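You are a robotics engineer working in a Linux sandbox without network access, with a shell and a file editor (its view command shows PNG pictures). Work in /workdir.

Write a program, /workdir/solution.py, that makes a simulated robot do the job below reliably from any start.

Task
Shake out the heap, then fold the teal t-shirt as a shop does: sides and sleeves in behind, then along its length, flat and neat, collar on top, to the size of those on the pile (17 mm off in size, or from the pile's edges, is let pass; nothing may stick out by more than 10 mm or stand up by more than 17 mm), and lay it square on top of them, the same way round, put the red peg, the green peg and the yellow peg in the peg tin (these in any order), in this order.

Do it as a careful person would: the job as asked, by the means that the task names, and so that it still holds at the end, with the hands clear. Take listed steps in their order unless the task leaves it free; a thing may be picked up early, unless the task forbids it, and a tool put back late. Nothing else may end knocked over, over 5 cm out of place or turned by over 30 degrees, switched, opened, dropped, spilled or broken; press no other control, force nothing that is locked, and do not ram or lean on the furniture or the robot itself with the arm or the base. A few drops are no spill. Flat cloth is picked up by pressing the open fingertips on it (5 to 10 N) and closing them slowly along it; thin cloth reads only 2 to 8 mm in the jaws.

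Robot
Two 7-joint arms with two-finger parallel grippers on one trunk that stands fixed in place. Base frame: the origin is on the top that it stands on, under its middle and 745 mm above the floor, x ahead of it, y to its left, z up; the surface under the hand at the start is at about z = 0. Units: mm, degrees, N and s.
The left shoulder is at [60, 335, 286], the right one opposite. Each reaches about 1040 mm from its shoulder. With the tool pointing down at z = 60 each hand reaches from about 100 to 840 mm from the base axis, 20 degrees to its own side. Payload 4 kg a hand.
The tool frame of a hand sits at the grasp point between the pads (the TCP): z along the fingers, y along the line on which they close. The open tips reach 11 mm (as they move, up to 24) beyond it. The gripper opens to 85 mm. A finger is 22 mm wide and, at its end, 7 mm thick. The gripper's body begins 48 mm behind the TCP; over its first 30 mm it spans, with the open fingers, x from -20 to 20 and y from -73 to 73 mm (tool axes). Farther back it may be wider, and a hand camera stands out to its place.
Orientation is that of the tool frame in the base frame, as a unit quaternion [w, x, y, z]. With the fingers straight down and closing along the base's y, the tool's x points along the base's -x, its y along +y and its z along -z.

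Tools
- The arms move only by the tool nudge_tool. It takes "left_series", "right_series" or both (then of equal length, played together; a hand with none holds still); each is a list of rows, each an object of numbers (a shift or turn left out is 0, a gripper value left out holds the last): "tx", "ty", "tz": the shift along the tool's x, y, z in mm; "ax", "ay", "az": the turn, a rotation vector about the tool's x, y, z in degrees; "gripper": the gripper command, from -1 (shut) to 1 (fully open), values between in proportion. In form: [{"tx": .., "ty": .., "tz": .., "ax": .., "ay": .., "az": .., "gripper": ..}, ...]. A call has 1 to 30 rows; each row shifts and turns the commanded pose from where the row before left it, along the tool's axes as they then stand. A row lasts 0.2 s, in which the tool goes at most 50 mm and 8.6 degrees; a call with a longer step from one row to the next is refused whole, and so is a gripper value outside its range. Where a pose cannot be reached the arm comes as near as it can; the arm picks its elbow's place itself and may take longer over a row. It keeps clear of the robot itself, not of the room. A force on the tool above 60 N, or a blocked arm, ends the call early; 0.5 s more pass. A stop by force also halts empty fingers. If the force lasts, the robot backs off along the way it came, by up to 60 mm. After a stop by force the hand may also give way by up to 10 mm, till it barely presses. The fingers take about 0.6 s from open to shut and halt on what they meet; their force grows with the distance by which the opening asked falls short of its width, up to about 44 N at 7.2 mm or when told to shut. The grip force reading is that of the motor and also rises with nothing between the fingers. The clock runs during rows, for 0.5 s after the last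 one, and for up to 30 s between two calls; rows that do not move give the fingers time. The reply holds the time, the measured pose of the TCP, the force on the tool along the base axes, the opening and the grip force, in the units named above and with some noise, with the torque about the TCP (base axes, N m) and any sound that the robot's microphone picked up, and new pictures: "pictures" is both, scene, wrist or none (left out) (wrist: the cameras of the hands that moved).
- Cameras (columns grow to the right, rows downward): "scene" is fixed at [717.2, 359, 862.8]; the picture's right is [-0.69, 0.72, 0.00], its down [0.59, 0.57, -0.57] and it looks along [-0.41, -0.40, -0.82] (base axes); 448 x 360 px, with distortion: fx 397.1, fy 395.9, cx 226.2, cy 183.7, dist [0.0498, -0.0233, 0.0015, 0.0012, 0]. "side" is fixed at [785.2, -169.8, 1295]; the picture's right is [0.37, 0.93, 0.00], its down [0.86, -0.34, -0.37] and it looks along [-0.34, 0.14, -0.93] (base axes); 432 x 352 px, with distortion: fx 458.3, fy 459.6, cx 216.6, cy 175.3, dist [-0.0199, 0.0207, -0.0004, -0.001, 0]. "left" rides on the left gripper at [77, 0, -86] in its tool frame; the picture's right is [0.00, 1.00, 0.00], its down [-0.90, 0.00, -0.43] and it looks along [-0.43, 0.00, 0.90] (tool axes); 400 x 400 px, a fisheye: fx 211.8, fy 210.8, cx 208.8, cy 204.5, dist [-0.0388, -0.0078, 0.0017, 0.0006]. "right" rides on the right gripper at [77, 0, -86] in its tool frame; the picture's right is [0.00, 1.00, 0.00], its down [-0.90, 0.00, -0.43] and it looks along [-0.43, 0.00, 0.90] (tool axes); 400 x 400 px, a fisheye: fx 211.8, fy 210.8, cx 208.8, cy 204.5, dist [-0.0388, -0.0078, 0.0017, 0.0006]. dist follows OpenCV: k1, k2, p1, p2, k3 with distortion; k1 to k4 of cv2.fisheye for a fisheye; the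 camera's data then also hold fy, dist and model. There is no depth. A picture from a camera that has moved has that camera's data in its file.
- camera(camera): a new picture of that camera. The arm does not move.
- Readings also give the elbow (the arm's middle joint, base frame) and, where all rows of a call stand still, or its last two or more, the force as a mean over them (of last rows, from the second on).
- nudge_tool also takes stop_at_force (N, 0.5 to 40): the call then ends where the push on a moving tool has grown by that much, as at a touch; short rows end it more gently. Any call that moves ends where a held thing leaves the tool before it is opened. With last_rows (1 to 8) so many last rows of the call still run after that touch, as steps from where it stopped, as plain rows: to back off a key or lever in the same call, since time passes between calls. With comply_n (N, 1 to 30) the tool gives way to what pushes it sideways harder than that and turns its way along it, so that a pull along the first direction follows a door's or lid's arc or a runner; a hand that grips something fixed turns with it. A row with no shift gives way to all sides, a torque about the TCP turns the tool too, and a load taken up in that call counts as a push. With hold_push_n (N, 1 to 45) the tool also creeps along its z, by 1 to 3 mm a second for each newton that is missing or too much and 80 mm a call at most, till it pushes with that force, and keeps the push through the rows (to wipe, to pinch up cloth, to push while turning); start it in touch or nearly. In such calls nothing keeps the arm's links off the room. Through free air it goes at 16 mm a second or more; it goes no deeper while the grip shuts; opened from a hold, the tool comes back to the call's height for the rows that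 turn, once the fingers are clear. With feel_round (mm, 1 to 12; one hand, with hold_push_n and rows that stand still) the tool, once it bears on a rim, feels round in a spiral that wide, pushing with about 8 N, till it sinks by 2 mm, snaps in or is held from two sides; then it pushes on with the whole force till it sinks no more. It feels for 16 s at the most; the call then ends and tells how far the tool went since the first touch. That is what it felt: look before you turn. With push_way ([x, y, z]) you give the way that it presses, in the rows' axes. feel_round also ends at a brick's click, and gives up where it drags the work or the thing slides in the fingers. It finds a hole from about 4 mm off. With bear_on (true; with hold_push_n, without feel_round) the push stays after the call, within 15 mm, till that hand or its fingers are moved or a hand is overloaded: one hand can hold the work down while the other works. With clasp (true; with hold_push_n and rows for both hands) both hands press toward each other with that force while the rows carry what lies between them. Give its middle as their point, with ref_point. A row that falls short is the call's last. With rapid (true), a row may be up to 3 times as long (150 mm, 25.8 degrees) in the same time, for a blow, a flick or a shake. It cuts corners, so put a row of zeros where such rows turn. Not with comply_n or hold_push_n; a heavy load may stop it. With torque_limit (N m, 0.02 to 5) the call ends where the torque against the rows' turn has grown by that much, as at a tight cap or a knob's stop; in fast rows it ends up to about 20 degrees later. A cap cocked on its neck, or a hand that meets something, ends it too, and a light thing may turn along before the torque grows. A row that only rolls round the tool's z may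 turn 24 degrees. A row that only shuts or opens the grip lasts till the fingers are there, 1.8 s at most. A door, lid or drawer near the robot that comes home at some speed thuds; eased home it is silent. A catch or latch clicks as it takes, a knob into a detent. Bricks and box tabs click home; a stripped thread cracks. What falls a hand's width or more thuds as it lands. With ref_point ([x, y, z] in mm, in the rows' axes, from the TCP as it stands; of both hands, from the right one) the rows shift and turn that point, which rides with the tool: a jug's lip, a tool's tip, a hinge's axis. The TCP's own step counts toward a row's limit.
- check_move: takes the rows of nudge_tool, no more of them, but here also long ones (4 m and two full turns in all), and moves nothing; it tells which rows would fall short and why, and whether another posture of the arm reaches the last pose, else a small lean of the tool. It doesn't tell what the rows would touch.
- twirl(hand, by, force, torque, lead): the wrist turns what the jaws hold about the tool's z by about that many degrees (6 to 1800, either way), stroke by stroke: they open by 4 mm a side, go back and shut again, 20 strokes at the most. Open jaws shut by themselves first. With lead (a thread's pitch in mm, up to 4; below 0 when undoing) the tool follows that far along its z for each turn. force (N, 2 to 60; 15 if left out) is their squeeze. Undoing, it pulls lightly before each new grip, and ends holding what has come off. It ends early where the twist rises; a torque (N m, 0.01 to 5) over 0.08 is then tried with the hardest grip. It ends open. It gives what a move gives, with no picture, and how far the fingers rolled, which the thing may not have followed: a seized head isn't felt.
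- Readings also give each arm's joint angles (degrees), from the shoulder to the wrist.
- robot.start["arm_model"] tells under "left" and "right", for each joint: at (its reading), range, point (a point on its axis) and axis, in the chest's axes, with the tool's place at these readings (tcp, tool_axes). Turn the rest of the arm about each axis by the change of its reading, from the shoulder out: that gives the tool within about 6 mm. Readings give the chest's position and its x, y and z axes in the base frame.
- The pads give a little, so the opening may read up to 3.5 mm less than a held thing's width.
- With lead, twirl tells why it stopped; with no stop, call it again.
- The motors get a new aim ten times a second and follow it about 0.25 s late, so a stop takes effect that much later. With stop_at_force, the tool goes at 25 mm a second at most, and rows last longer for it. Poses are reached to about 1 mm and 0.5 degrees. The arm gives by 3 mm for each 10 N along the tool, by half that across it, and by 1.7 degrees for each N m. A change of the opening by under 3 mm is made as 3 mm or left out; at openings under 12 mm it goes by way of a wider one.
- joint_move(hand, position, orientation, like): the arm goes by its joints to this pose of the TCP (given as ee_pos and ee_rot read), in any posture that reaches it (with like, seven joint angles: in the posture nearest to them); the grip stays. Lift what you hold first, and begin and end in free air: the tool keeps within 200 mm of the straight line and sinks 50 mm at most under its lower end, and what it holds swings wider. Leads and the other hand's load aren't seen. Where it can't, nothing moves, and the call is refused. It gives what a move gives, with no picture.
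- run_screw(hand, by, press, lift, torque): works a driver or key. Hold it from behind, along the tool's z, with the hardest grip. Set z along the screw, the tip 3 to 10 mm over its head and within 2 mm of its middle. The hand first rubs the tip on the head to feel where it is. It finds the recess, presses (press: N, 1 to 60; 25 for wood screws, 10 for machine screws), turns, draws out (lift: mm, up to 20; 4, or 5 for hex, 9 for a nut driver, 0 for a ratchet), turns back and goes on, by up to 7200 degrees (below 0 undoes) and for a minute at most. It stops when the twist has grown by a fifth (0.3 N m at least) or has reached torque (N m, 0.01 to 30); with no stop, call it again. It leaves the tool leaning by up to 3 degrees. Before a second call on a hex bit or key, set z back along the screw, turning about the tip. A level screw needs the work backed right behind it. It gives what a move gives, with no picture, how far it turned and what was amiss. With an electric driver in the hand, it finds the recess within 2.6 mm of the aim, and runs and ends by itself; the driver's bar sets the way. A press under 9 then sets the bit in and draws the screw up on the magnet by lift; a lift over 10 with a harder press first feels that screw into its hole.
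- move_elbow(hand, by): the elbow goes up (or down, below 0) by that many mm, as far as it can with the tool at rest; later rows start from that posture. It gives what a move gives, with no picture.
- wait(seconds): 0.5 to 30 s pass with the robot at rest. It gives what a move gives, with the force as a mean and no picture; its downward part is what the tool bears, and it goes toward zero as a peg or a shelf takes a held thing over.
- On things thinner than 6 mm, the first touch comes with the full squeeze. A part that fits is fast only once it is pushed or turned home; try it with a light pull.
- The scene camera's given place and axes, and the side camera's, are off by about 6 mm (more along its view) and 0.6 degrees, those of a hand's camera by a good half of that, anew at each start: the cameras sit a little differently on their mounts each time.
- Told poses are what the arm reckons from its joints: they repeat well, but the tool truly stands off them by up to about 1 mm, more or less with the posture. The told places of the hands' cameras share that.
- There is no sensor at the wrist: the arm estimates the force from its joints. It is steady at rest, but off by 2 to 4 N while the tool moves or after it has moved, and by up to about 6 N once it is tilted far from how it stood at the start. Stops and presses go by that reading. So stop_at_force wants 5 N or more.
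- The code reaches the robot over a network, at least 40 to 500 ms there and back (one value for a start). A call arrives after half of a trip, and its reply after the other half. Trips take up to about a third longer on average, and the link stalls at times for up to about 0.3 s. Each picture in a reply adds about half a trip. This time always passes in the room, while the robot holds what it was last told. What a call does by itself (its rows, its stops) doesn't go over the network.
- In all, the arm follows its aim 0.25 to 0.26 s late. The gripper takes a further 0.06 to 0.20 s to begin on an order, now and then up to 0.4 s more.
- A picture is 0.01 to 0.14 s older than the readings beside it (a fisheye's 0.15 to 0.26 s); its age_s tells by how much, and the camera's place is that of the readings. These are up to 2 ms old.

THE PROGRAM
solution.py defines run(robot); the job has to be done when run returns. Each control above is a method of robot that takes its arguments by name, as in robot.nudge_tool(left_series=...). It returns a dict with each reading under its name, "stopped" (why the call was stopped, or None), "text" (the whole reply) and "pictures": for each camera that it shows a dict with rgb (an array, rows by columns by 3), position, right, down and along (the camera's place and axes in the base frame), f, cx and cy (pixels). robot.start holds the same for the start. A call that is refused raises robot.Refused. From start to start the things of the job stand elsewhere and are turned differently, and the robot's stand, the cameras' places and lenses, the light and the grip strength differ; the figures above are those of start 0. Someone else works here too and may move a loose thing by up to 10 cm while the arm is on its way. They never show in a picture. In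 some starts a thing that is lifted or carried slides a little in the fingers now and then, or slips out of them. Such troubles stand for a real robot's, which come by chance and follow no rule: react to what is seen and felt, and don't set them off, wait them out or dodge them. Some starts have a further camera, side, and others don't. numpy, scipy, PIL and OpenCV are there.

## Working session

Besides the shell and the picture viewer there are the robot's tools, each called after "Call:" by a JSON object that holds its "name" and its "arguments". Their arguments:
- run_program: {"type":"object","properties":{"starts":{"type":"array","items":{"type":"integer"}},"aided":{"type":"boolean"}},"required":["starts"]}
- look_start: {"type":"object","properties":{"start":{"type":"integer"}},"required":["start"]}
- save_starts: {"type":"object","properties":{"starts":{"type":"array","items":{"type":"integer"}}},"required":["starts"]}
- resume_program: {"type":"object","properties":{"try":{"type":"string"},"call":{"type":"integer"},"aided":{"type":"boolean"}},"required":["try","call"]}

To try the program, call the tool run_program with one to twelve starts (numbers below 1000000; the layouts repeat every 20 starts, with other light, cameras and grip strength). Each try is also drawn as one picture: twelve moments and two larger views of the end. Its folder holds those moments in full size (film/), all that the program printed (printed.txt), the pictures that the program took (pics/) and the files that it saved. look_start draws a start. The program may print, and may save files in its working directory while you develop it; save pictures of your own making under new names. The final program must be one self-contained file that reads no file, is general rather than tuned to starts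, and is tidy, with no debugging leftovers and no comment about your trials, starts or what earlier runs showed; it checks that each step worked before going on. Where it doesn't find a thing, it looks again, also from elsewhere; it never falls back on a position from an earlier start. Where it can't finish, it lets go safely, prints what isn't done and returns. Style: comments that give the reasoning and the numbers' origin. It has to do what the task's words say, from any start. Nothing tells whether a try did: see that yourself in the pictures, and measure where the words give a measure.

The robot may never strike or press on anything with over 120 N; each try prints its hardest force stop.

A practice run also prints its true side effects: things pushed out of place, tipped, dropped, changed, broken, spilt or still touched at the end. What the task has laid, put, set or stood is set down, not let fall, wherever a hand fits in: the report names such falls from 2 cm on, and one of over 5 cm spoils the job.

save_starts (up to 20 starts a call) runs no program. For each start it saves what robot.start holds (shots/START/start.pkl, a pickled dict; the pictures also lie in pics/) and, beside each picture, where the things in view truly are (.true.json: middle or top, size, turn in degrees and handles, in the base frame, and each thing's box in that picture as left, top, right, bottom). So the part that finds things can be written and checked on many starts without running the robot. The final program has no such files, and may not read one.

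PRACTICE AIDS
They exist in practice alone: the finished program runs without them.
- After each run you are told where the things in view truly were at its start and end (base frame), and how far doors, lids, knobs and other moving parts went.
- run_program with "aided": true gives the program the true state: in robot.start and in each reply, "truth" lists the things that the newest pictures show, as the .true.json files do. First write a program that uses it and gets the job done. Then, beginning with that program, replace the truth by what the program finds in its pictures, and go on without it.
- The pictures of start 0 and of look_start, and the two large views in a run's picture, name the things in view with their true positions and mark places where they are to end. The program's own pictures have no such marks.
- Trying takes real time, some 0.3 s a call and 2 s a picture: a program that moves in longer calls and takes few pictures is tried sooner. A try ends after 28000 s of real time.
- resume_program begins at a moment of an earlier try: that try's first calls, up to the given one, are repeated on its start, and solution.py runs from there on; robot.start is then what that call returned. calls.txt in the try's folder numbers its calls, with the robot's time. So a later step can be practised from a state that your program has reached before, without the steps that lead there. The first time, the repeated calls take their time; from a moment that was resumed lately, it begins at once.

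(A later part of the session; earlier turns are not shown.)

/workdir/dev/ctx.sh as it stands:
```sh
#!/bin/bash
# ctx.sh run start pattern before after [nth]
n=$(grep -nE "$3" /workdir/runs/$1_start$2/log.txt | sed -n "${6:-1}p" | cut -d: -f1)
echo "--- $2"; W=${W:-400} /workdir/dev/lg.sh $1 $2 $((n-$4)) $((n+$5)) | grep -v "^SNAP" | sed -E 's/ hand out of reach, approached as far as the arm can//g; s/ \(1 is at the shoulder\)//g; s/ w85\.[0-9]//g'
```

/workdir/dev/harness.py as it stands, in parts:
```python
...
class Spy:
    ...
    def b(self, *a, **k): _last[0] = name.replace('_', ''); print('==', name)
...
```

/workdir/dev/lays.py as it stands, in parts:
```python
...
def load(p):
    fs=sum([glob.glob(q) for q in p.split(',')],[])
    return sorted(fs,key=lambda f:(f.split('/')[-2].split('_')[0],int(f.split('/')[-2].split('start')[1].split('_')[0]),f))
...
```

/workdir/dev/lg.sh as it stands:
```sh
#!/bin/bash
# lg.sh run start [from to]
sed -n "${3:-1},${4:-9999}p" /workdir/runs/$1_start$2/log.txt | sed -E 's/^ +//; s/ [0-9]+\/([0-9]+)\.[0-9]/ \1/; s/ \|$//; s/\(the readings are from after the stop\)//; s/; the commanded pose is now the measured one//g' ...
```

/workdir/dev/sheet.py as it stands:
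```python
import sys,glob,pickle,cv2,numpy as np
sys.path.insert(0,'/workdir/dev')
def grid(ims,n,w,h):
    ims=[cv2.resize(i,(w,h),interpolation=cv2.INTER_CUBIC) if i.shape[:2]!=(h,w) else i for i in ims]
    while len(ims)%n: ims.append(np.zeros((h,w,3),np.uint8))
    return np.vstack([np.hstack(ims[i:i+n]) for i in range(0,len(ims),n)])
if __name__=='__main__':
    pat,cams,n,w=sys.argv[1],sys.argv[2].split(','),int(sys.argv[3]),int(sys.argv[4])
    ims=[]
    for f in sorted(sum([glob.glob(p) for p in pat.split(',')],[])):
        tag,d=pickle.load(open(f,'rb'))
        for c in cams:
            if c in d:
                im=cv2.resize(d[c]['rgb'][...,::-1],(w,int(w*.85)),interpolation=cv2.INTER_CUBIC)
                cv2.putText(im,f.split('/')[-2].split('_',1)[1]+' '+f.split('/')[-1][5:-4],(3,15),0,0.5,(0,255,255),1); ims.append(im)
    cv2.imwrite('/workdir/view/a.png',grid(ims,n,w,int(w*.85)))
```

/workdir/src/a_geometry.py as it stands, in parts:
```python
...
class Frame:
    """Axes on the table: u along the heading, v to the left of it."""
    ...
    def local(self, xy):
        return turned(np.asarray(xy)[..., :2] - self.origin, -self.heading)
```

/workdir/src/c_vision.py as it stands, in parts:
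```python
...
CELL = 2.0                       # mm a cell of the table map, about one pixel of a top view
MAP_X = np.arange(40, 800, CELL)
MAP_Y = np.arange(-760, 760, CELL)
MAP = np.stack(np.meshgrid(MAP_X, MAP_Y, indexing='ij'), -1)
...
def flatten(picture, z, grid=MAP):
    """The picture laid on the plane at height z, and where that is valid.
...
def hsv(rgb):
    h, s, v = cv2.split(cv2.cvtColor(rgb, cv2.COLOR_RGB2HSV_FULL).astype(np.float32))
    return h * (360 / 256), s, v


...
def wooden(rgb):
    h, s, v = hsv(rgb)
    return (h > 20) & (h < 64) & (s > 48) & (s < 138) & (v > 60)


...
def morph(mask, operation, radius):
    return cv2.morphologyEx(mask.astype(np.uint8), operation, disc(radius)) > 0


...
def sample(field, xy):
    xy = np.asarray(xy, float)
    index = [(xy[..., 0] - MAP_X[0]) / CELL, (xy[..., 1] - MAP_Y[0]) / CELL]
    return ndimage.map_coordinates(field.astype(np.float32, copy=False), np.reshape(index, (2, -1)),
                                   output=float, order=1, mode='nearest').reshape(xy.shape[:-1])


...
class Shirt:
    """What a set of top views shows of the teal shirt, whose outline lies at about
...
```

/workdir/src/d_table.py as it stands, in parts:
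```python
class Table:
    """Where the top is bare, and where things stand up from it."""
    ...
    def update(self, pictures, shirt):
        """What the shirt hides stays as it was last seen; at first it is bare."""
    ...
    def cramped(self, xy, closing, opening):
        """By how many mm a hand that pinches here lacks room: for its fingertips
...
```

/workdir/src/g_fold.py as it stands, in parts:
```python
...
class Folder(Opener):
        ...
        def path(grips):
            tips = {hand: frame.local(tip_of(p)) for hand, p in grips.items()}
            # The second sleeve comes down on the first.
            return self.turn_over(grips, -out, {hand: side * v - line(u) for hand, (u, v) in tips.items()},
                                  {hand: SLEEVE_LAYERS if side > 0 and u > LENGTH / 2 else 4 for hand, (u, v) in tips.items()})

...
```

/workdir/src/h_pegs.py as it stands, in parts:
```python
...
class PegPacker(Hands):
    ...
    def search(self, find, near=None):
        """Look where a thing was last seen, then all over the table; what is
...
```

View /workdir/view/a.png

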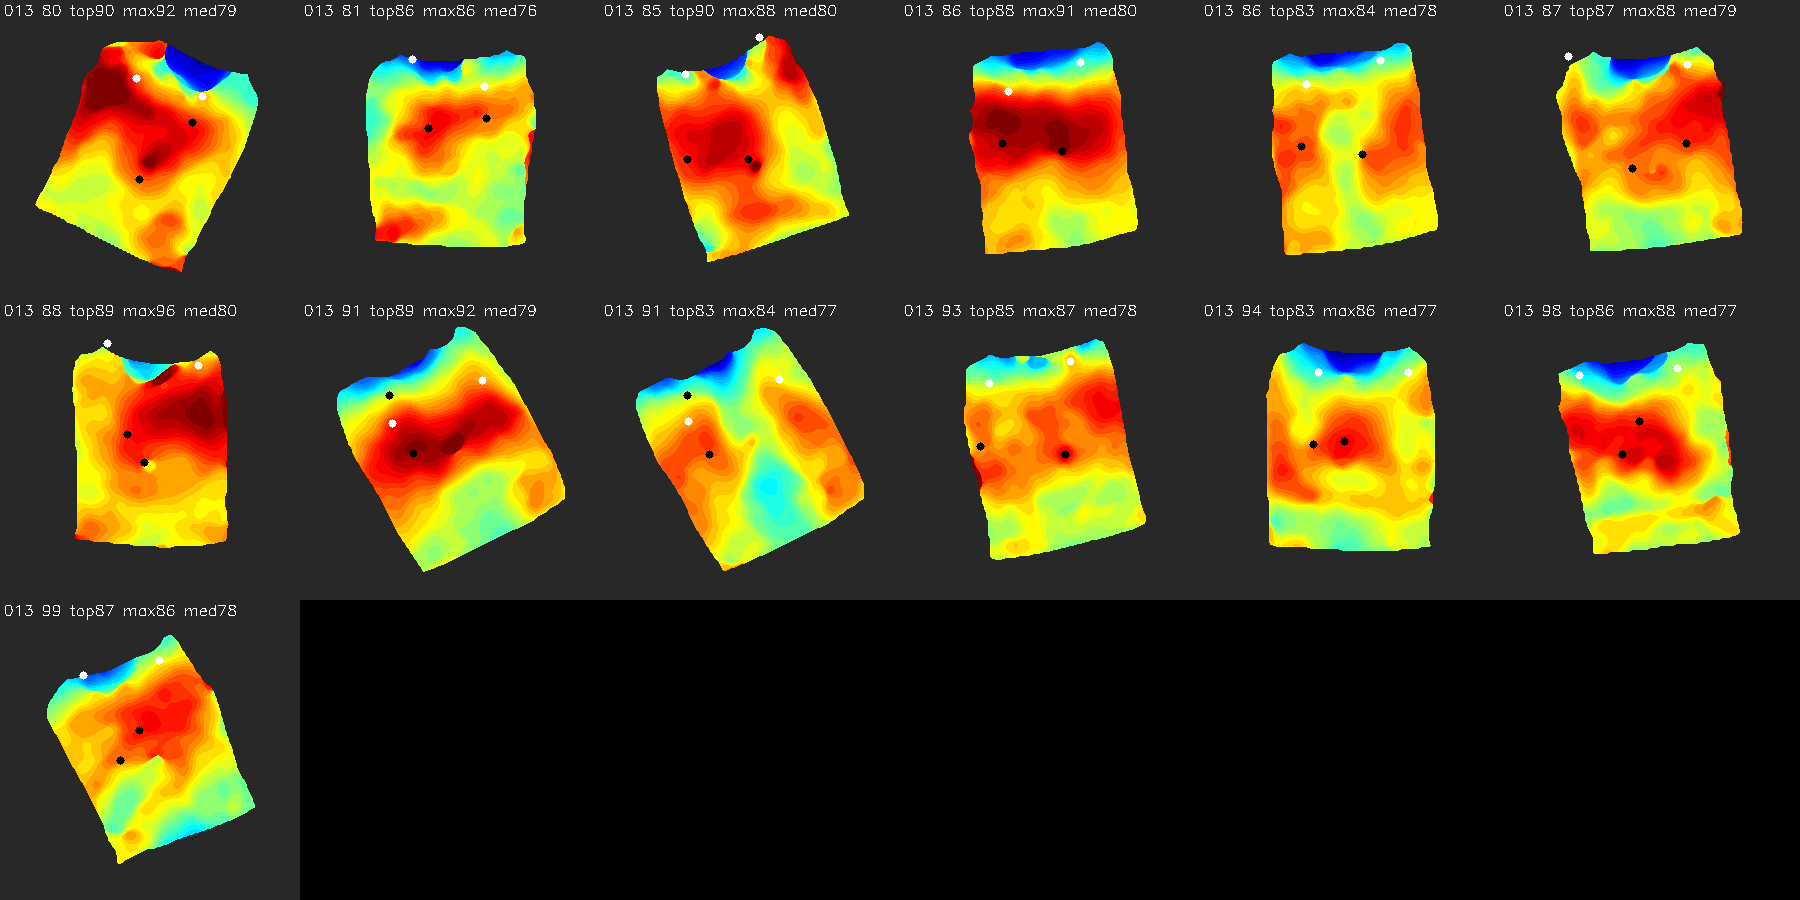

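```bash
cd /workdir; for s in 86 88 97; do dev/ctx.sh 013 $s FAILED 7 6; done; dev/ctx.sh 013 80 "PAT" 0 8;  dev/ctx.sh 013 86 "PAT" 0 5; grep -h PILE runs/013_start80/log.txt; python3 dev/fin.py 013 81,87,99,86,88 open,foldside:0,foldside:-1,foldlength,pile:0 300
```

```text
--- 86
#74 207 fold_side n15 L[292,3,38] w2.5 f[0,0,0] j[-12,17,-40] e628 R[598,31,37] w2.5 f[1,-1,0] j[16,77,-41] e446
#75 209 release n9 L[298,43,108] w30.5 f[-1,1,0] j[-17,28,-35] e670 R[602,71,107] w30.5 f[1,1,-1] j[18,82,-46] e468
#76 212 look n12 L[390,159,400] f[0,-2,1] j[-10,91,-29] e702 R[391,-108,400] f[2,0,-1] j[17,93,-30] e698
edges -1 [93. 94. 93. 90. 88. 92. 87.]
== fold_side
#78 216 pinch n12 L[628,230,43] w40.5 f[1,0,-1] j[-5,53,-5] e544 R[323,197,44] w40.5 f[2,-1,0] j[11,54,-65] e539 STOP stopped in row 12 (right hand): the force on the tool passed its limit at 60 N  |stops so far: 1, the hardest at 60 N |stopped in row 12 (right hand): the force on the tool passed its limit at 60 N (the readings are from after the stop)
FAILED a move stopped in row 12 (right hand): the force on the tool passed its limit at 60 N 
== abandon
#79 219 look n14 L[389,160,400] f[2,0,0] j[-9,91,-28] e703 R[391,-109,402] f[1,0,-1] j[15,93,-31] e697 |stops so far: 1, the hardest at 60 N
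hem 301 8.1 print False
lie [676.5  32. ] 173 {'narrow': 64, 'short': 11, 'skew': 33, 'ragged': 34, 'creased': 15}
== tip_pass
--- 88
#54 157 release n9 L[266,-46,107] w29.9 f[0,0,-1] j[-5,28,-56] e661 R[582,-3,108] w29.9 f[-2,2,-2] j[-2,76,-37] e521
#55 160 look n11 L[389,98,400] f[-1,0,1] j[2,92,-35] e697 R[390,-171,401] f[-2,2,-1] j[-6,91,-27] e703
edges -1 [90. 89. 87. 87. 83. 84. 83.]
== fold_side
#57 163 pinch n12 L[566,206,37] w40.5 f[-1,0,2] j[4,44,-12] e575 R[260,112,44] w41.1 f[-3,0,11] j[-12,39,-74] e594
#58 165 pinch n2 L[564,206,25] w40.8 f[0,0,2] j[4,41,-11] e570 R[260,112,42] w41.7 f[-9,-8,43] j[-11,34,-74] e598
FAILED a move fell short
== abandon
#59 168 look n14 L[391,95,398] f[0,-1,0] j[1,92,-35] e696 R[393,-154,393] f[-3,0,-2] j[-6,94,-32] e699
UNTANGLE
#60 169 untangle n1 L[392,95,421] f[0,0,0] j[1,97,-35] e696 R[394,-154,393] f[-3,0,-2] j[-6,94,-32] e699
#61 170 untangle n1 L[392,95,420] f[-1,0,0] j[1,97,-35] e696 R[394,-154,420] f[-3,2,-1] j[-6,98,-31] e699
#62 174 repose n0 L[400,440,320] f[-1,-1,2] j[21,76,21] e703 R[394,-154,420] f[-3,2,-1] j[-6,98,-31] e699
--- 97
#80 233 look n12 L[390,207,399] w84.8 f[-1,-3,-2] j[-17,91,-22] e705 R[390,-63,399] f[1,0,0] j[24,93,-33] e691
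#81 234 repose n0 L[390,207,399] w84.8 f[-1,-2,-2] j[-17,91,-22] e705 R[390,-63,400] f[1,0,0] j[24,93,-33] e691
edges -1 [98. 99. 92. 90. 87. 88. 84.]
== fold_side
#83 238 pinch n12 L[602,263,37] w40.0 f[-1,-2,-2] j[-11,48,-16] e558 R[284,219,40] w40.9 f[-2,-1,5] j[14,54,-57] e533
#84 239 pinch n2 L[602,262,26] w40.3 f[-1,-1,5] j[-11,46,-17] e553 R[285,222,38] w41.2 f[-4,-6,26] j[14,50,-56] e538
FAILED a move fell short
== abandon
#85 243 look n14 L[389,206,398] f[1,0,-4] j[-19,90,-23] e705 R[389,-49,398] f[0,0,2] j[23,96,-35] e684
UNTANGLE
#86 244 untangle n1 L[390,207,420] f[-2,-2,-4] j[-19,94,-23] e704 R[390,-49,398] f[0,0,2] j[23,96,-35] e684
#87 245 untangle n1 L[390,207,420] f[-2,-2,-4] j[-19,95,-23] e704 R[389,-48,420] f[0,0,0] j[23,100,-35] e683
#88 248 repose n0 L[400,440,320] f[2,-3,0] j[18,77,21] e703 R[389,-48,420] f[0,0,1] j[23,100,-35] e683
--- 80
PAT [-43.  -58.9] 92.70553195664752
Traceback (most recent call last):
File "solution.py", line 1763, in run
try: main(SPY)
~~~~^^^^^
File "solution.py", line 1828, in main
if V.get('pat'): pat(J); J.inspect()
~~~^^^
File "solution.py", line 1815, in pat
--- 86
PAT [-4.3  7.8] 91.50957897295304
#164 461 pat n5 L[398,438,320] f[0,1,-1] j[-54,77,6] e698 R[353,-273,120] w20.5 f[2,-1,0] j[4,35,-2] e689 |stops so far: 1, the hardest at 60 N
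#165 463 pat n8 L[398,438,320] f[0,1,-1] j[-54,77,6] e698 R[355,-272,84] w20.5 f[-1,0,7] j[3,26,-2] e675 |stops so far: 1, the hardest at 60 N
#166 464 pat n1 L[398,438,320] f[1,1,-1] j[-54,77,6] e698 R[354,-272,119] w20.5 f[2,0,-1] j[4,34,-4] e688 |stops so far: 1, the hardest at 60 N
PAT [-32.7 -44.6] 89.99316134970259
#167 465 pat n4 L[398,438,320] f[1,1,-1] j[-54,77,6] e698 R[331,-327,121] w20.5 f[4,0,1] j[5,32,8] e695 |stops so far: 1, the hardest at 60 N
PILE [ 295.8 -105.2] -17.0 225.8 186.2 54.0 ('err', array([ 1.5, -1.8]), 1.0)
PILE [ 294.2 -110.7] -21.3 226.0 186.6 53.0 ('err', array([ 0.9, -1.5]), 0.7)
```

View /workdir/view/a.png

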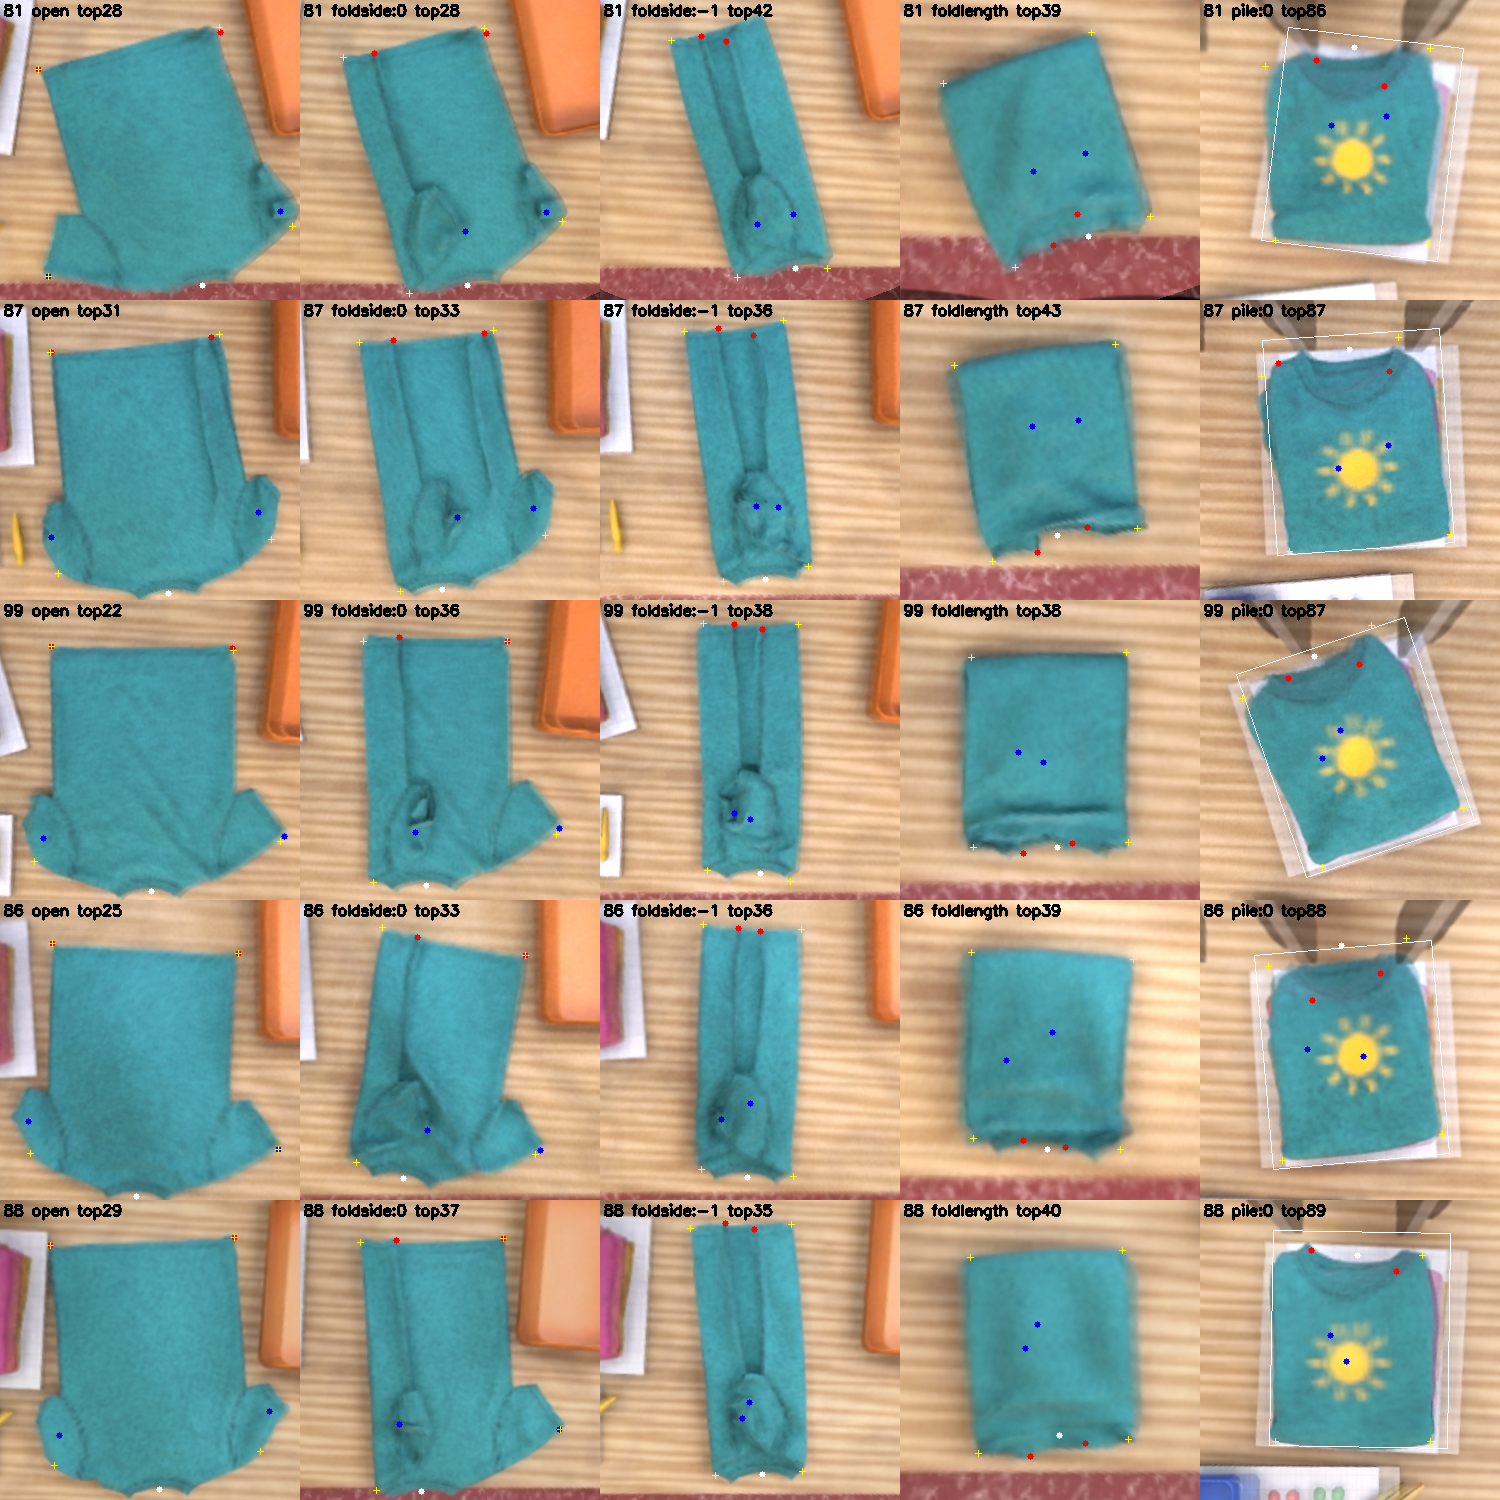

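```bash
cd /workdir; cat > /tmp/tr.py <<'E'
import sys
sys.path[:0]=['/workdir/dev']
from lays import *
ims=[]
for s,xy,z in ((86,(323,197),44),(88,(260,112),42),(97,(285,222),38)):
    T=Table(); fs=load(f'/workdir/runs/013_start{s}/snap*.pkl')
    for f in fs:
        d=pickle.load(open(f,'rb'))
        if 'yc' not in d: continue
        sh=Shirt(d['pictures'],d['z']); T.update(d['pictures'],sh)
        if d['tag']=='foldside': break
    k=d['truth'].get('washing tray'); print(s,k)
    print(' headroom',[round(float(sample(T.headroom,np.array(xy)+[dx,0])),1) for dx in (-20,0,20)],'cramped',T.cramped(np.array(xy,float),90,40))
    for p in d['pictures']:
        im=flatten(p,60)[0][...,::-1].copy(); px=lambda p:(int((p[1]-MAP_Y[0])/CELL),int((p[0]-MAP_X[0])/CELL))
        im[T.tall^morph(T.tall,cv2.MORPH_ERODE,2)]=255; cv2.circle(im,px(xy),3,(0,0,255),-1); c=px(xy)
        ims.append(im[max(0,c[1]-75):c[1]+75,c[0]-75:c[0]+75])
cv2.imwrite('/workdir/view/a.png',grid(ims,6,300,300))
E
python3 /tmp/tr.py; grep -n "#78 \|#79 " runs/013_start86/calls.txt | cut -c1-300; sed -n 1,3p runs/013_start86/calls.txt | cut -c1-200
```

```text
86 {'name': 'washing tray', 'centre': [271.0, 345.0, 30.0], 'size': [295.0, 225.0, 60.0], 'yaw': -179.0, 'tilt': 0, 'foot_top_z': [0.0, 60.0]}
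 headroom [96.0, 96.0, 98.2] cramped 0
88 {'name': 'washing tray', 'centre': [284.0, 256.0, 30.0], 'size': [295.0, 225.0, 60.0], 'yaw': 175.0, 'tilt': 0, 'foot_top_z': [0.0, 60.0]}
 headroom [55.4, 71.3, 88.5] cramped 0
97 {'name': 'washing tray', 'centre': [334.0, 383.0, 30.0], 'size': [295.0, 225.0, 60.0], 'yaw': -172.0, 'tilt': 0, 'foot_top_z': [0.0, 60.0]}
 headroom [38.4, 52.6, 68.5] cramped 0
1 3.2 s nudge_tool
2 13.8 s joint_move
3 23.1 s joint_move
```

View /workdir/view/a.png

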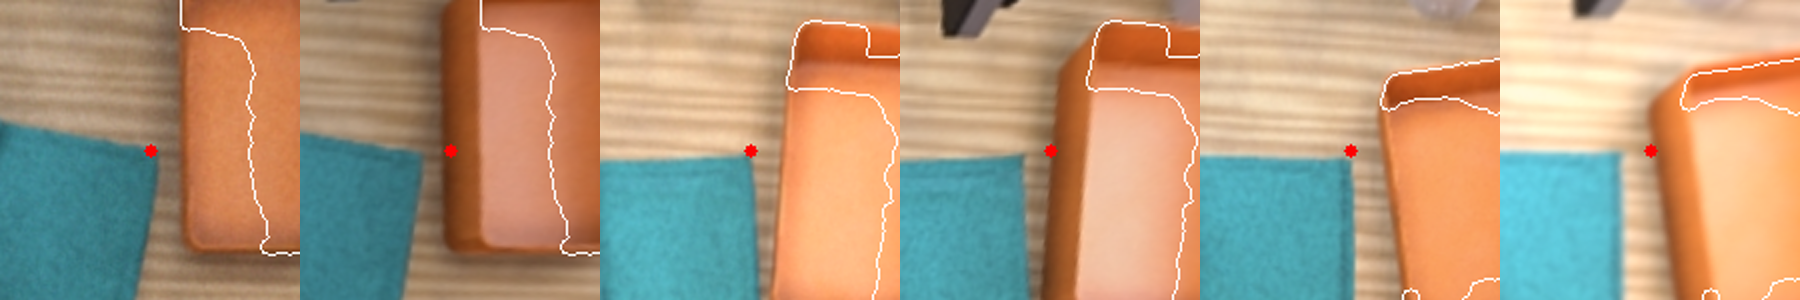

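```bash
cd /workdir; cat > /tmp/tr2.py <<'E'
import sys
sys.path[:0]=['/workdir/dev']
from lays import *
rows=[]
for f in load('/workdir/runs/01[0-3]*/snap_002*.pkl,/workdir/runs/01[0-3]*/snap*foldside.pkl'):
    d=pickle.load(open(f,'rb')); k=d['truth'].get('washing tray')
    if not k: continue
    F=Frame(k['centre'][:2],k['yaw']); loc=abs(F.local(MAP)); ins=(loc<[135,100]).all(-1)
    wood=(abs(MAP[...,0]-420)<180)&(MAP[...,1]<k['centre'][1]-190)&(MAP[...,1]>k['centre'][1]-480)
    for p in d['pictures']:
        rgb,v=flatten(p,60); b=cv2.GaussianBlur(rgb,(0,0),2).astype(float); gr=b[...,1]/(b[...,0]+1); h,s,_=hsv(b.astype(np.uint8))
        w=wood&v&morph(wooden(rgb),cv2.MORPH_ERODE,10)
        if (ins&v).sum()>500 and w.sum()>500: rows.append((f[14:],*np.percentile(gr[ins&v],[50,97]),*np.percentile(gr[w],[0.5,50]),np.percentile(h[ins&v],97),np.percentile(s[ins&v],3)))
A=np.array([r[1:] for r in rows]); print(len(A)); print(np.percentile(A,[0,2,10,50,90,98,100],axis=0).round(2))
for r in sorted(rows,key=lambda r:r[3]-r[2])[:6]: print(r[0],np.round(r[1:],2))
E
python3 /tmp/tr2.py
```

```text
246
[[  0.5    0.55   0.75   0.81  19.69  79.  ]
 [  0.51   0.56   0.77   0.82  21.09 110.4 ]
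 [  0.52   0.57   0.78   0.82  21.09 133.5 ]
 [  0.54   0.6    0.79   0.83  22.5  158.  ]
 [  0.58   0.65   0.8    0.84  23.91 169.  ]
 [  0.61   0.75   0.81   0.85  28.27 173.  ]
 [  0.66   0.82   0.82   0.87  30.94 179.  ]]
013_start88/snap_017_foldside.pkl [ 0.59  0.82  0.8   0.83 25.31 79.  ]
013_start88/snap_016_foldside.pkl [ 0.58  0.81  0.8   0.83 23.91 79.  ]
013_start97/snap_012_foldside.pkl [ 0.59  0.81  0.81  0.85 30.94 96.  ]
013_start88/snap_009_foldside.pkl [ 0.59  0.8   0.8   0.83 23.91 80.  ]
013_start97/snap_002_start.pkl [  0.59   0.76   0.8    0.85  28.12 115.  ]
013_start88/snap_009_foldside.pkl [  0.61   0.74   0.79   0.82  28.12 120.  ]
```

```bash
cd /workdir; python3 dev/hmap.py '/workdir/runs/012*/snap*_pile.pkl' | cut -c1-110; for s in 81 87 99 93; do dev/ctx.sh 013 $s "== transfer" 2 8 | cut -c1-200; grep -h PILE runs/013_start$s/log.txt | tail -1; done
```

```text
012 60 top88 max92 med81 size 246x188 turn -1.4 u -106..137 v -96..91 true u -103..133 v -80..89 None
012 62 top85 max86 med78 size 234x183 turn 2.8 u -113..124 v -96..88 true u -116..122 v -94..84 None
012 63 top87 max88 med75 size 247x189 turn 4.1 u -107..138 v -94..95 true u -94..137 v -96..85 None
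012 64 top85 max86 med77 size 247x190 turn 2.2 u -114..137 v -97..96 true u -106..135 v -88..95 None
012 67 top87 max87 med77 size 232x189 turn -1.7 u -112..121 v -89..99 true u -118..121 v -84..84 None
012 69 top87 max89 med77 size 245x191 turn 1.9 u -117..129 v -96..96 true u -108..127 v -92..95 None
012 70 top85 max87 med76 size 247x193 turn -0.7 u -116..130 v -91..100 true u -124..124 v -85..94 None
012 72 top90 max90 med78 size 241x184 turn -0.4 u -115..125 v -96..87 true u -97..119 v -92..85 None
012 76 top85 max86 med77 size 240x196 turn 0.6 u -109..131 v -99..95 true u -97..128 v -94..85 None
--- 81
package [621.3  78.7] 17.0 212.8 181.0
DEMAND {'size': 20.6}
== transfer
package [621.3  78.7] 17.0 212.8 181.0
#76 209 pinch n18 L[514,122,37] w56.4 f[-1,0,1] j[7,41,-126] e585 R[562,-12,36] w55.9 f[-1,0,0] j[10,54,-98] e531
#77 210 pinch n2 L[516,120,26] w57.2 f[-1,0,8] j[7,39,-125] e579 R[563,-13,27] w56.4 f[-1,0,5] j[10,52,-98] e527
#78 212 pinch n8 L[540,125,32] w8.1 f[-3,-2,8] j[7,43,-124] e572 R[587,-5,32] w8.4 f[-2,-1,7] j[10,58,-98] e510
#79 219 transfer n28 L[236,-215,301] w7.6 f[-1,-2,-1] j[-8,94,-148] e597 R[218,-359,300] w8.1 f[0,1,-1] j[20,88,-82] e705
#80 222 transfer n14 L[426,-236,90] w7.6 f[-2,-1,1] j[-1,65,-138] e510 R[408,-382,90] w8.4 f[-2,1,5] j[17,37,-61] e660
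#81 225 release n9 L[466,-240,159] w39.7 f[0,0,1] j[0,80,-136] e497 R[448,-387,160] w40.5 f[1,-1,0] j[22,52,-68] e673
#82 230 park n17 L[399,441,320] f[-1,0,1] j[-25,77,14] e703 R[448,-386,160] w40.5 f[1,-1,0] j[22,52,-68] e673
PILE [ 350.8 -301. ] -6.4 225.4 185.4 46.0 ('err', array([ 0.1, -2. ]), 0.6)
--- 87
package [583.2 243.9] 7.1 215.8 180.1
DEMAND {'size': 17.9}
== transfer
package [583.2 243.9] 7.1 215.8 180.1
#105 317 pinch n16 L[484,302,38] w56.4 f[1,0,2] j[19,34,-80] e610 R[506,163,38] w55.9 f[0,0,-1] j[13,67,-124] e471
#106 318 pinch n2 L[487,303,27] w57.3 f[2,-1,7] j[19,32,-79] e604 R[508,163,27] w56.4 f[-1,0,5] j[13,66,-125] e466
#107 320 pinch n8 L[512,305,33] w8.1 f[-1,-2,9] j[20,36,-80] e597 R[532,168,32] w7.6 f[-2,0,5] j[13,70,-124] e447
#108 326 transfer n26 L[214,-41,304] w7.6 f[2,0,-2] j[5,80,-134] e689 R[225,-186,303] w6.9 f[0,2,-1] j[11,86,-106] e707
#109 330 transfer n14 L[405,-25,89] w7.6 f[-2,0,3] j[9,42,-125] e621 R[417,-170,89] w7.1 f[-2,2,3] j[9,36,-88] e653
#110 333 release n9 L[444,-21,158] w39.6 f[0,1,0] j[11,54,-125] e635 R[457,-166,159] w40.0 f[0,0,-2] j[12,51,-91] e665
#111 337 park n14 L[399,441,318] f[1,0,-2] j[-27,76,14] e702 R[457,-166,159] w40.0 f[0,0,-2] j[12,51,-91] e665
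PILE [ 343.6 -102.7] 5.0 225.7 186.4 48.0 ('err', array([1.7, 1.2]), 1.0)
--- 99
package [571.9  57.5] -0.5 214.0 179.7
DEMAND {'size': 19.0}
== transfer
package [571.9  57.5] -0.5 214.0 179.7
#105 320 pinch n16 L[481,128,36] w56.0 f[0,0,1] j[2,36,-112] e599 R[484,-14,37] w56.0 f[1,0,2] j[29,49,-104] e555
#106 321 pinch n2 L[482,128,27] w56.4 f[0,1,7] j[2,35,-112] e594 R[487,-12,26] w56.8 f[1,-1,8] j[28,47,-104] e551
#107 323 pinch n8 L[507,127,31] w7.2 f[-3,-1,7] j[2,39,-111] e587 R[511,-10,32] w8.8 f[-1,2,9] j[28,51,-103] e542
#108 329 transfer n27 L[205,-267,300] w7.2 f[0,-2,-2] j[-10,81,-150] e609 R[251,-404,300] w8.4 f[-1,3,0] j[38,87,-56] e707
#109 333 transfer n14 L[387,-203,91] w7.2 f[-1,-2,1] j[1,54,-154] e557 R[438,-340,89] w8.4 f[-1,1,2] j[30,44,-38] e642
#110 335 release n9 L[426,-188,160] w40.0 f[-1,0,0] j[2,64,-151] e575 R[476,-327,159] w40.4 f[1,0,0] j[33,57,-46] e656
#111 339 park n16 L[398,439,323] f[0,-2,0] j[-55,78,6] e698 R[476,-327,159] w40.4 f[1,0,0] j[33,57,-46] e656
PILE [ 347.3 -293.1] 19.6 225.1 184.7 49.0 ('err', array([-0.1, -1.2]), 0.6)
--- 93
package [575.4   1.6] -2.7 213.1 182.5
DEMAND {'size': 21.4}
== transfer
package [575.4   1.6] -2.7 213.1 182.5
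#96 264 pinch n16 L[489,78,37] w56.4 f[-1,0,1] j[10,41,-109] e584 R[483,-66,37] w56.4 f[2,0,1] j[4,41,-121] e585
#97 265 pinch n2 L[491,77,26] w56.7 f[-1,1,6] j[10,39,-109] e579 R[484,-65,26] w56.7 f[0,-1,8] j[4,39,-121] e580
#98 268 pinch n8 L[515,74,32] w8.3 f[-5,-1,8] j[10,43,-107] e571 R[509,-64,32] w7.5 f[-2,2,8] j[4,42,-119] e573
#99 273 transfer n27 L[220,-315,302] w7.5 f[2,-1,-2] j[2,90,-148] e563 R[246,-460,301] w7.3 f[1,4,1] j[14,87,-52] e706
#100 277 transfer n14 L[412,-278,90] w7.5 f[-2,-2,0] j[12,69,-150] e484 R[440,-422,89] w7.3 f[-3,2,3] j[6,42,-50] e646
#101 279 release n9 L[450,-270,159] w40.8 f[-1,-1,-2] j[12,76,-148] e502 R[479,-414,159] w40.0 f[2,0,-1] j[8,56,-55] e659
#102 284 park n17 L[402,439,318] w84.8 f[1,0,-1] j[-36,77,11] e701 R[479,-414,159] w40.0 f[2,0,-1] j[8,56,-55] e659
PILE [ 357.  -363.7] 11.2 226.5 185.8 46.0 ('err', array([1. , 0.1]), 1.2)
```

```bash
cd /workdir; cat > /tmp/sk.py <<'E'
import re,glob,numpy as np
R=[]
for f in sorted(glob.glob('/workdir/runs/01[23]*/log.txt')):
    t=open(f).read()
    if 'INSPECT' not in t: continue
    t=t[:t.index('INSPECT')]; t=t[t.rindex('== fold_length'):]
    pk=[float(x) for x in re.findall(r'package \[.*?\] (\S+)',t)]
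    ln=[float(x) for x in re.findall(r'package \[.*?\] \S+ (\S+)',t)]
    def ang(m): 
        a=np.array(m,float); return np.degrees(np.arctan2(a[1]-a[3],a[0]-a[2]))-90
    P=re.findall(r'pinch n8 L\[(-?\d+),(-?\d+).*?R\[(-?\d+),(-?\d+)',t)
    pile=float(re.search(r'PILE \[.*?\] (\S+)',t)[1])
    R.append((pk[0],ang(P[0])-pk[0],pk[-2]-pk[0],ang(P[-1])-pk[0],pk[-1]-pile,ln[-2],ln[-1],pile-pk[0])); print(f[14:25],np.round(R[-1],1))
R=np.array(R); print('strip, hemgrips, pkg, foldgrips, turn, lane len, pile len, then'); print(np.corrcoef(R.T)[4].round(2)); print((R[:,6]-R[:,5]).mean(),(R[:,6]-R[:,5]).std())
E
python3 /tmp/sk.py
```

```text
012_start60 [  1.1  -3.2  -1.3  -4.3  -2.3 228.5 245.6 -18.2]
012_start62 [ -2.   -0.5  -1.7   1.2   1.4 223.3 233.9  19.4]
012_start63 [  1.2  -2.    2.4   4.6   3.  227.6 246.6   4.9]
012_start64 [ 5.000e-01 -1.000e-01 -3.000e-01 -1.000e-01  5.000e-01  2.252e+02
  2.473e+02 -1.580e+01]
012_start67 [  7.5   0.6  11.3  10.9  -2.2 222.2 232.4  -3. ]
012_start69 [ -7.1  -0.5  -3.   -4.5   1.7 228.9 245.1   5.3]
012_start70 [ -1.6   1.6  -0.9  -0.   -1.3 228.9 247.1  24.2]
012_start72 [  0.5   0.3   4.3   2.9  -1.1 227.3 241.2  29.2]
012_start76 [-4.900e+00 -3.100e+00 -2.900e+00 -8.000e-01  2.000e-01  2.277e+02
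  2.405e+02  5.300e+00]
013_start80 [  0.7   0.6   9.7  13.4  -2.6 210.4 235.5 -22. ]
013_start81 [ 15.7  -0.4   1.3   4.2   4.9 212.8 220.6 -22.1]
013_start85 [-2.000e-01  2.000e-01  2.000e-01 -1.500e+00 -2.000e-01  2.190e+02
  2.219e+02  1.800e+01]
013_start86 [ -1.7  -2.4  -0.9  -0.4   0.9 218.9 221.6   7.5]
013_start87 [ 7.000e+00 -7.000e-01  1.000e-01  1.300e+00  6.300e+00  2.158e+02
  2.323e+02 -2.000e+00]
013_start88 [  4.3  -3.9  -1.2  -2.2   2.7 220.7 225.2  -5.2]
013_start91 [ 1.400e+00  2.000e-01 -1.200e+00 -1.400e+00  1.000e-01  2.210e+02
  2.294e+02  2.790e+01]
013_start93 [-2.700e+00  1.900e+00  0.000e+00  2.000e-01 -3.000e-01  2.131e+02
  2.261e+02  1.390e+01]
013_start94 [  5.    0.   -1.7   0.8   1.8 220.7 230.   -6.2]
013_start98 [ -1.4  -2.   -2.5  -1.5   1.3 217.  222.5  10.2]
013_start99 [  1.   -1.8  -1.5   0.7   5.6 214.  220.   18.6]
strip, hemgrips, pkg, foldgrips, turn, lane len, pile len, then
[ 0.37 -0.3  -0.4  -0.2   1.   -0.32 -0.38 -0.04]
12.09 6.232728134613284
```

```bash
cd /workdir; python3 dev/lays.py '/workdir/runs/013_start97/snap_01[3-9]*.pkl,/workdir/runs/013_start97/snap_02*.pkl,/workdir/runs/012_start77/snap_00[5-9]*.pkl,/workdir/runs/012_start77/snap_01[0-2]*.pkl,/workdir/runs/012_start66/snap_01[8-9]*.pkl,/workdir/runs/012_start66/snap_02*.pkl' 8 235; grep -hE "^hem |^==" runs/013_start97/log.txt | tail -28 | tr '\n' ';'
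```

```text
hem 319 1.3 print False;== shoulder_pass;hem 322 1.1 print False;== fold_side;== fold_side;== abandon;hem 279 5.4 print False;== hem_pass;== lay_across;hem 322 8.4 print False;== hem_pass;hem 313 2.0 print False;== tip_pass;hem 367 11.0 print False;== tip_pass;hem 366 7.9 print False;== tip_pass;hem 362 10.1 print False;== tip_pass;hem 342 7.5 print False;== tip_pass;hem 307 15.4 print False;== tip_pass;hem 329 13.3 print False;== tip_pass;hem 310 1.8 print False;== hem_pass;== lay_across;
```

View /workdir/view/a.png

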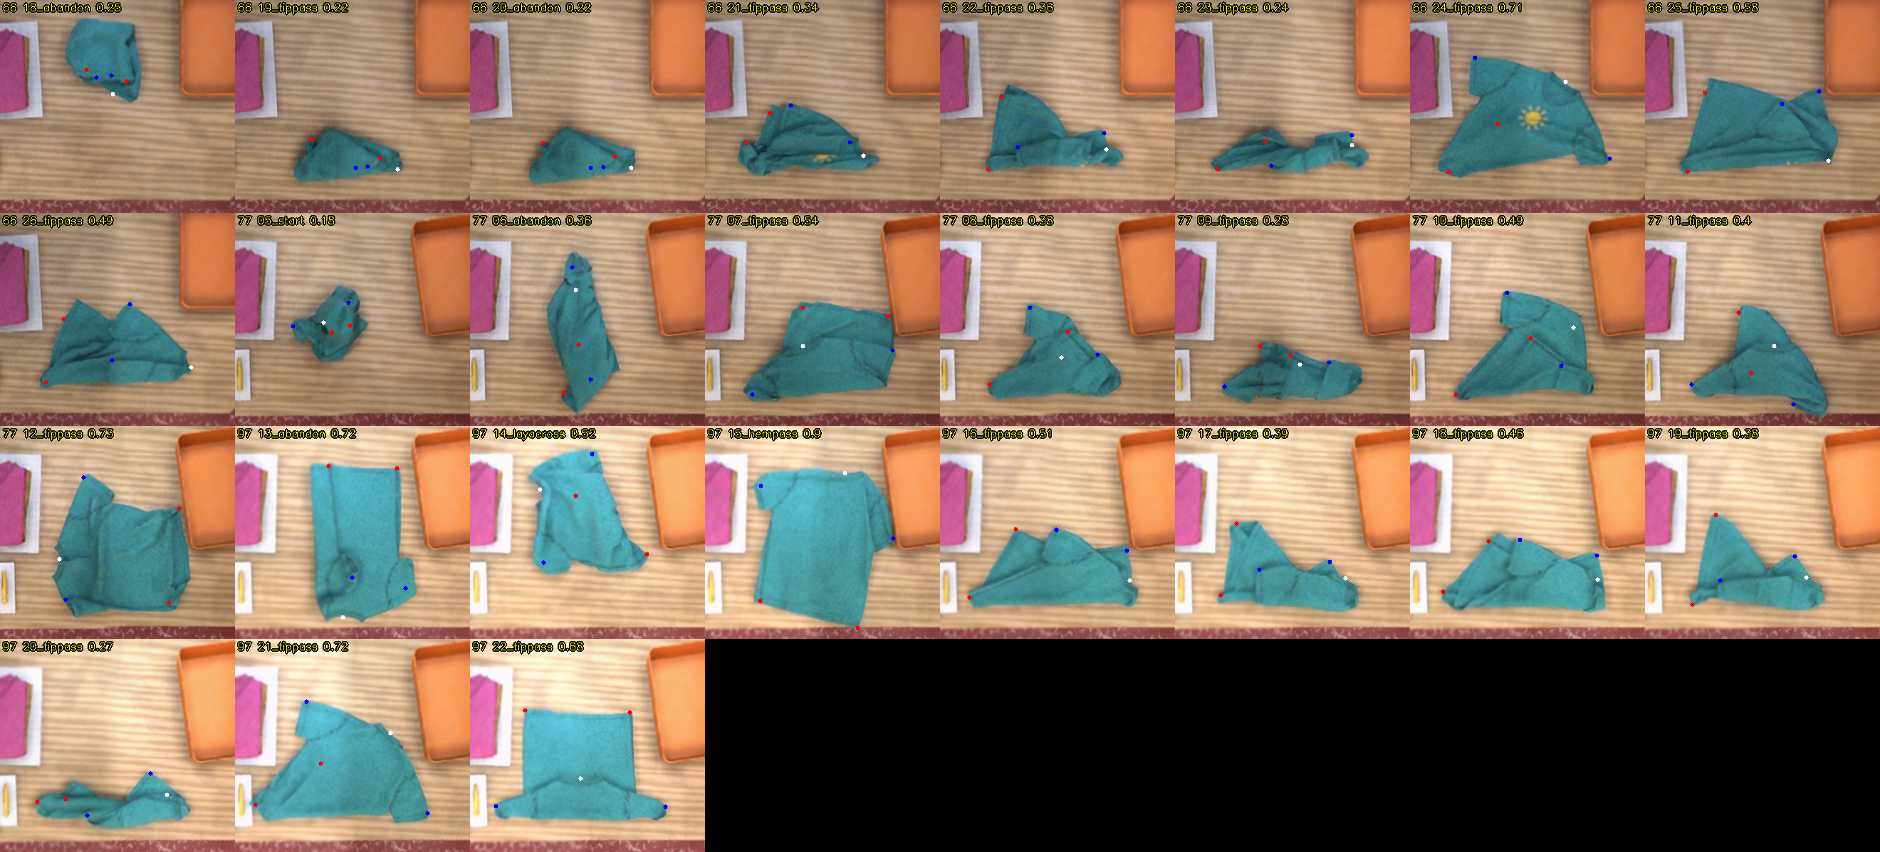

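```bash
cd /workdir; for f in runs/01[23]*/log.txt; do python3 - $f <<'E'
import sys,re
t=open(sys.argv[1]).read(); t=t.split('== fold_side')[0]
o=[]
for m in re.finditer(r"SNAP \d+ (hempass|shoulderpass) .*?lies_open': ([\d.]+).*?\nlie .*?(\{.*?\})\n(tucked (-?\d+))?",t,re.S):
    d=eval(m[3]); o.append(f"{m[1][0]}{m[2]}"+(f"/t{m[5]}" if m[5] else '/x'+''.join(k[:2] for k,l in dict(narrow=14,short=14,skew=25,ragged=11,creased=9).items() if d[k]>=l)))
print(sys.argv[1][5:16],' '.join(o))
E
done
```

```text
012_start60 h0.92/t51 s0.9/xna h0.95/t26 s0.97/t5
012_start62 h0.96/t12
012_start63 h0.93/t45 s0.96/t14
012_start64 h0.93/t33 s0.94/t32 s0.95/t31
012_start66 h0.84/xshcr s0.84/xshra h0.96/t26 s0.97/t12
012_start67 h0.9/t39 s0.92/xskra h0.97/t40
012_start69 h0.93/t30
012_start70 h0.92/t39 s0.96/t8
012_start72 h0.95/t44 s0.94/t2
012_start76 h0.88/t35 s0.94/x h0.95/t29 s0.97/t25
012_start77 h0.91/t57
012_start78 
013_start80 h0.9/xra h0.84/xnaracr s0.82/t41 s0.86/t35
013_start81 h0.96/t35
013_start85 h0.94/t37
013_start86 h0.86/xsh h0.9/xnaracr s0.94/t9
013_start87 h0.84/xnaracr s0.84/xnaracr h0.91/xna s0.93/t42
013_start88 h0.96/t33
013_start91 h0.92/xra s0.89/t56 s0.88/t61
013_start93 h0.92/t39 s0.95/t36 s0.96/t34
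013_start94 h0.92/t25 s0.94/t30 s0.94/t34
013_start97 h0.91/t43 s0.94/t40 s0.94/t41
013_start98 h0.9/t48 s0.88/xna h0.88/t39 s0.94/t30
013_start99 h0.93/t37 s0.95/t38 s0.95/t31
```

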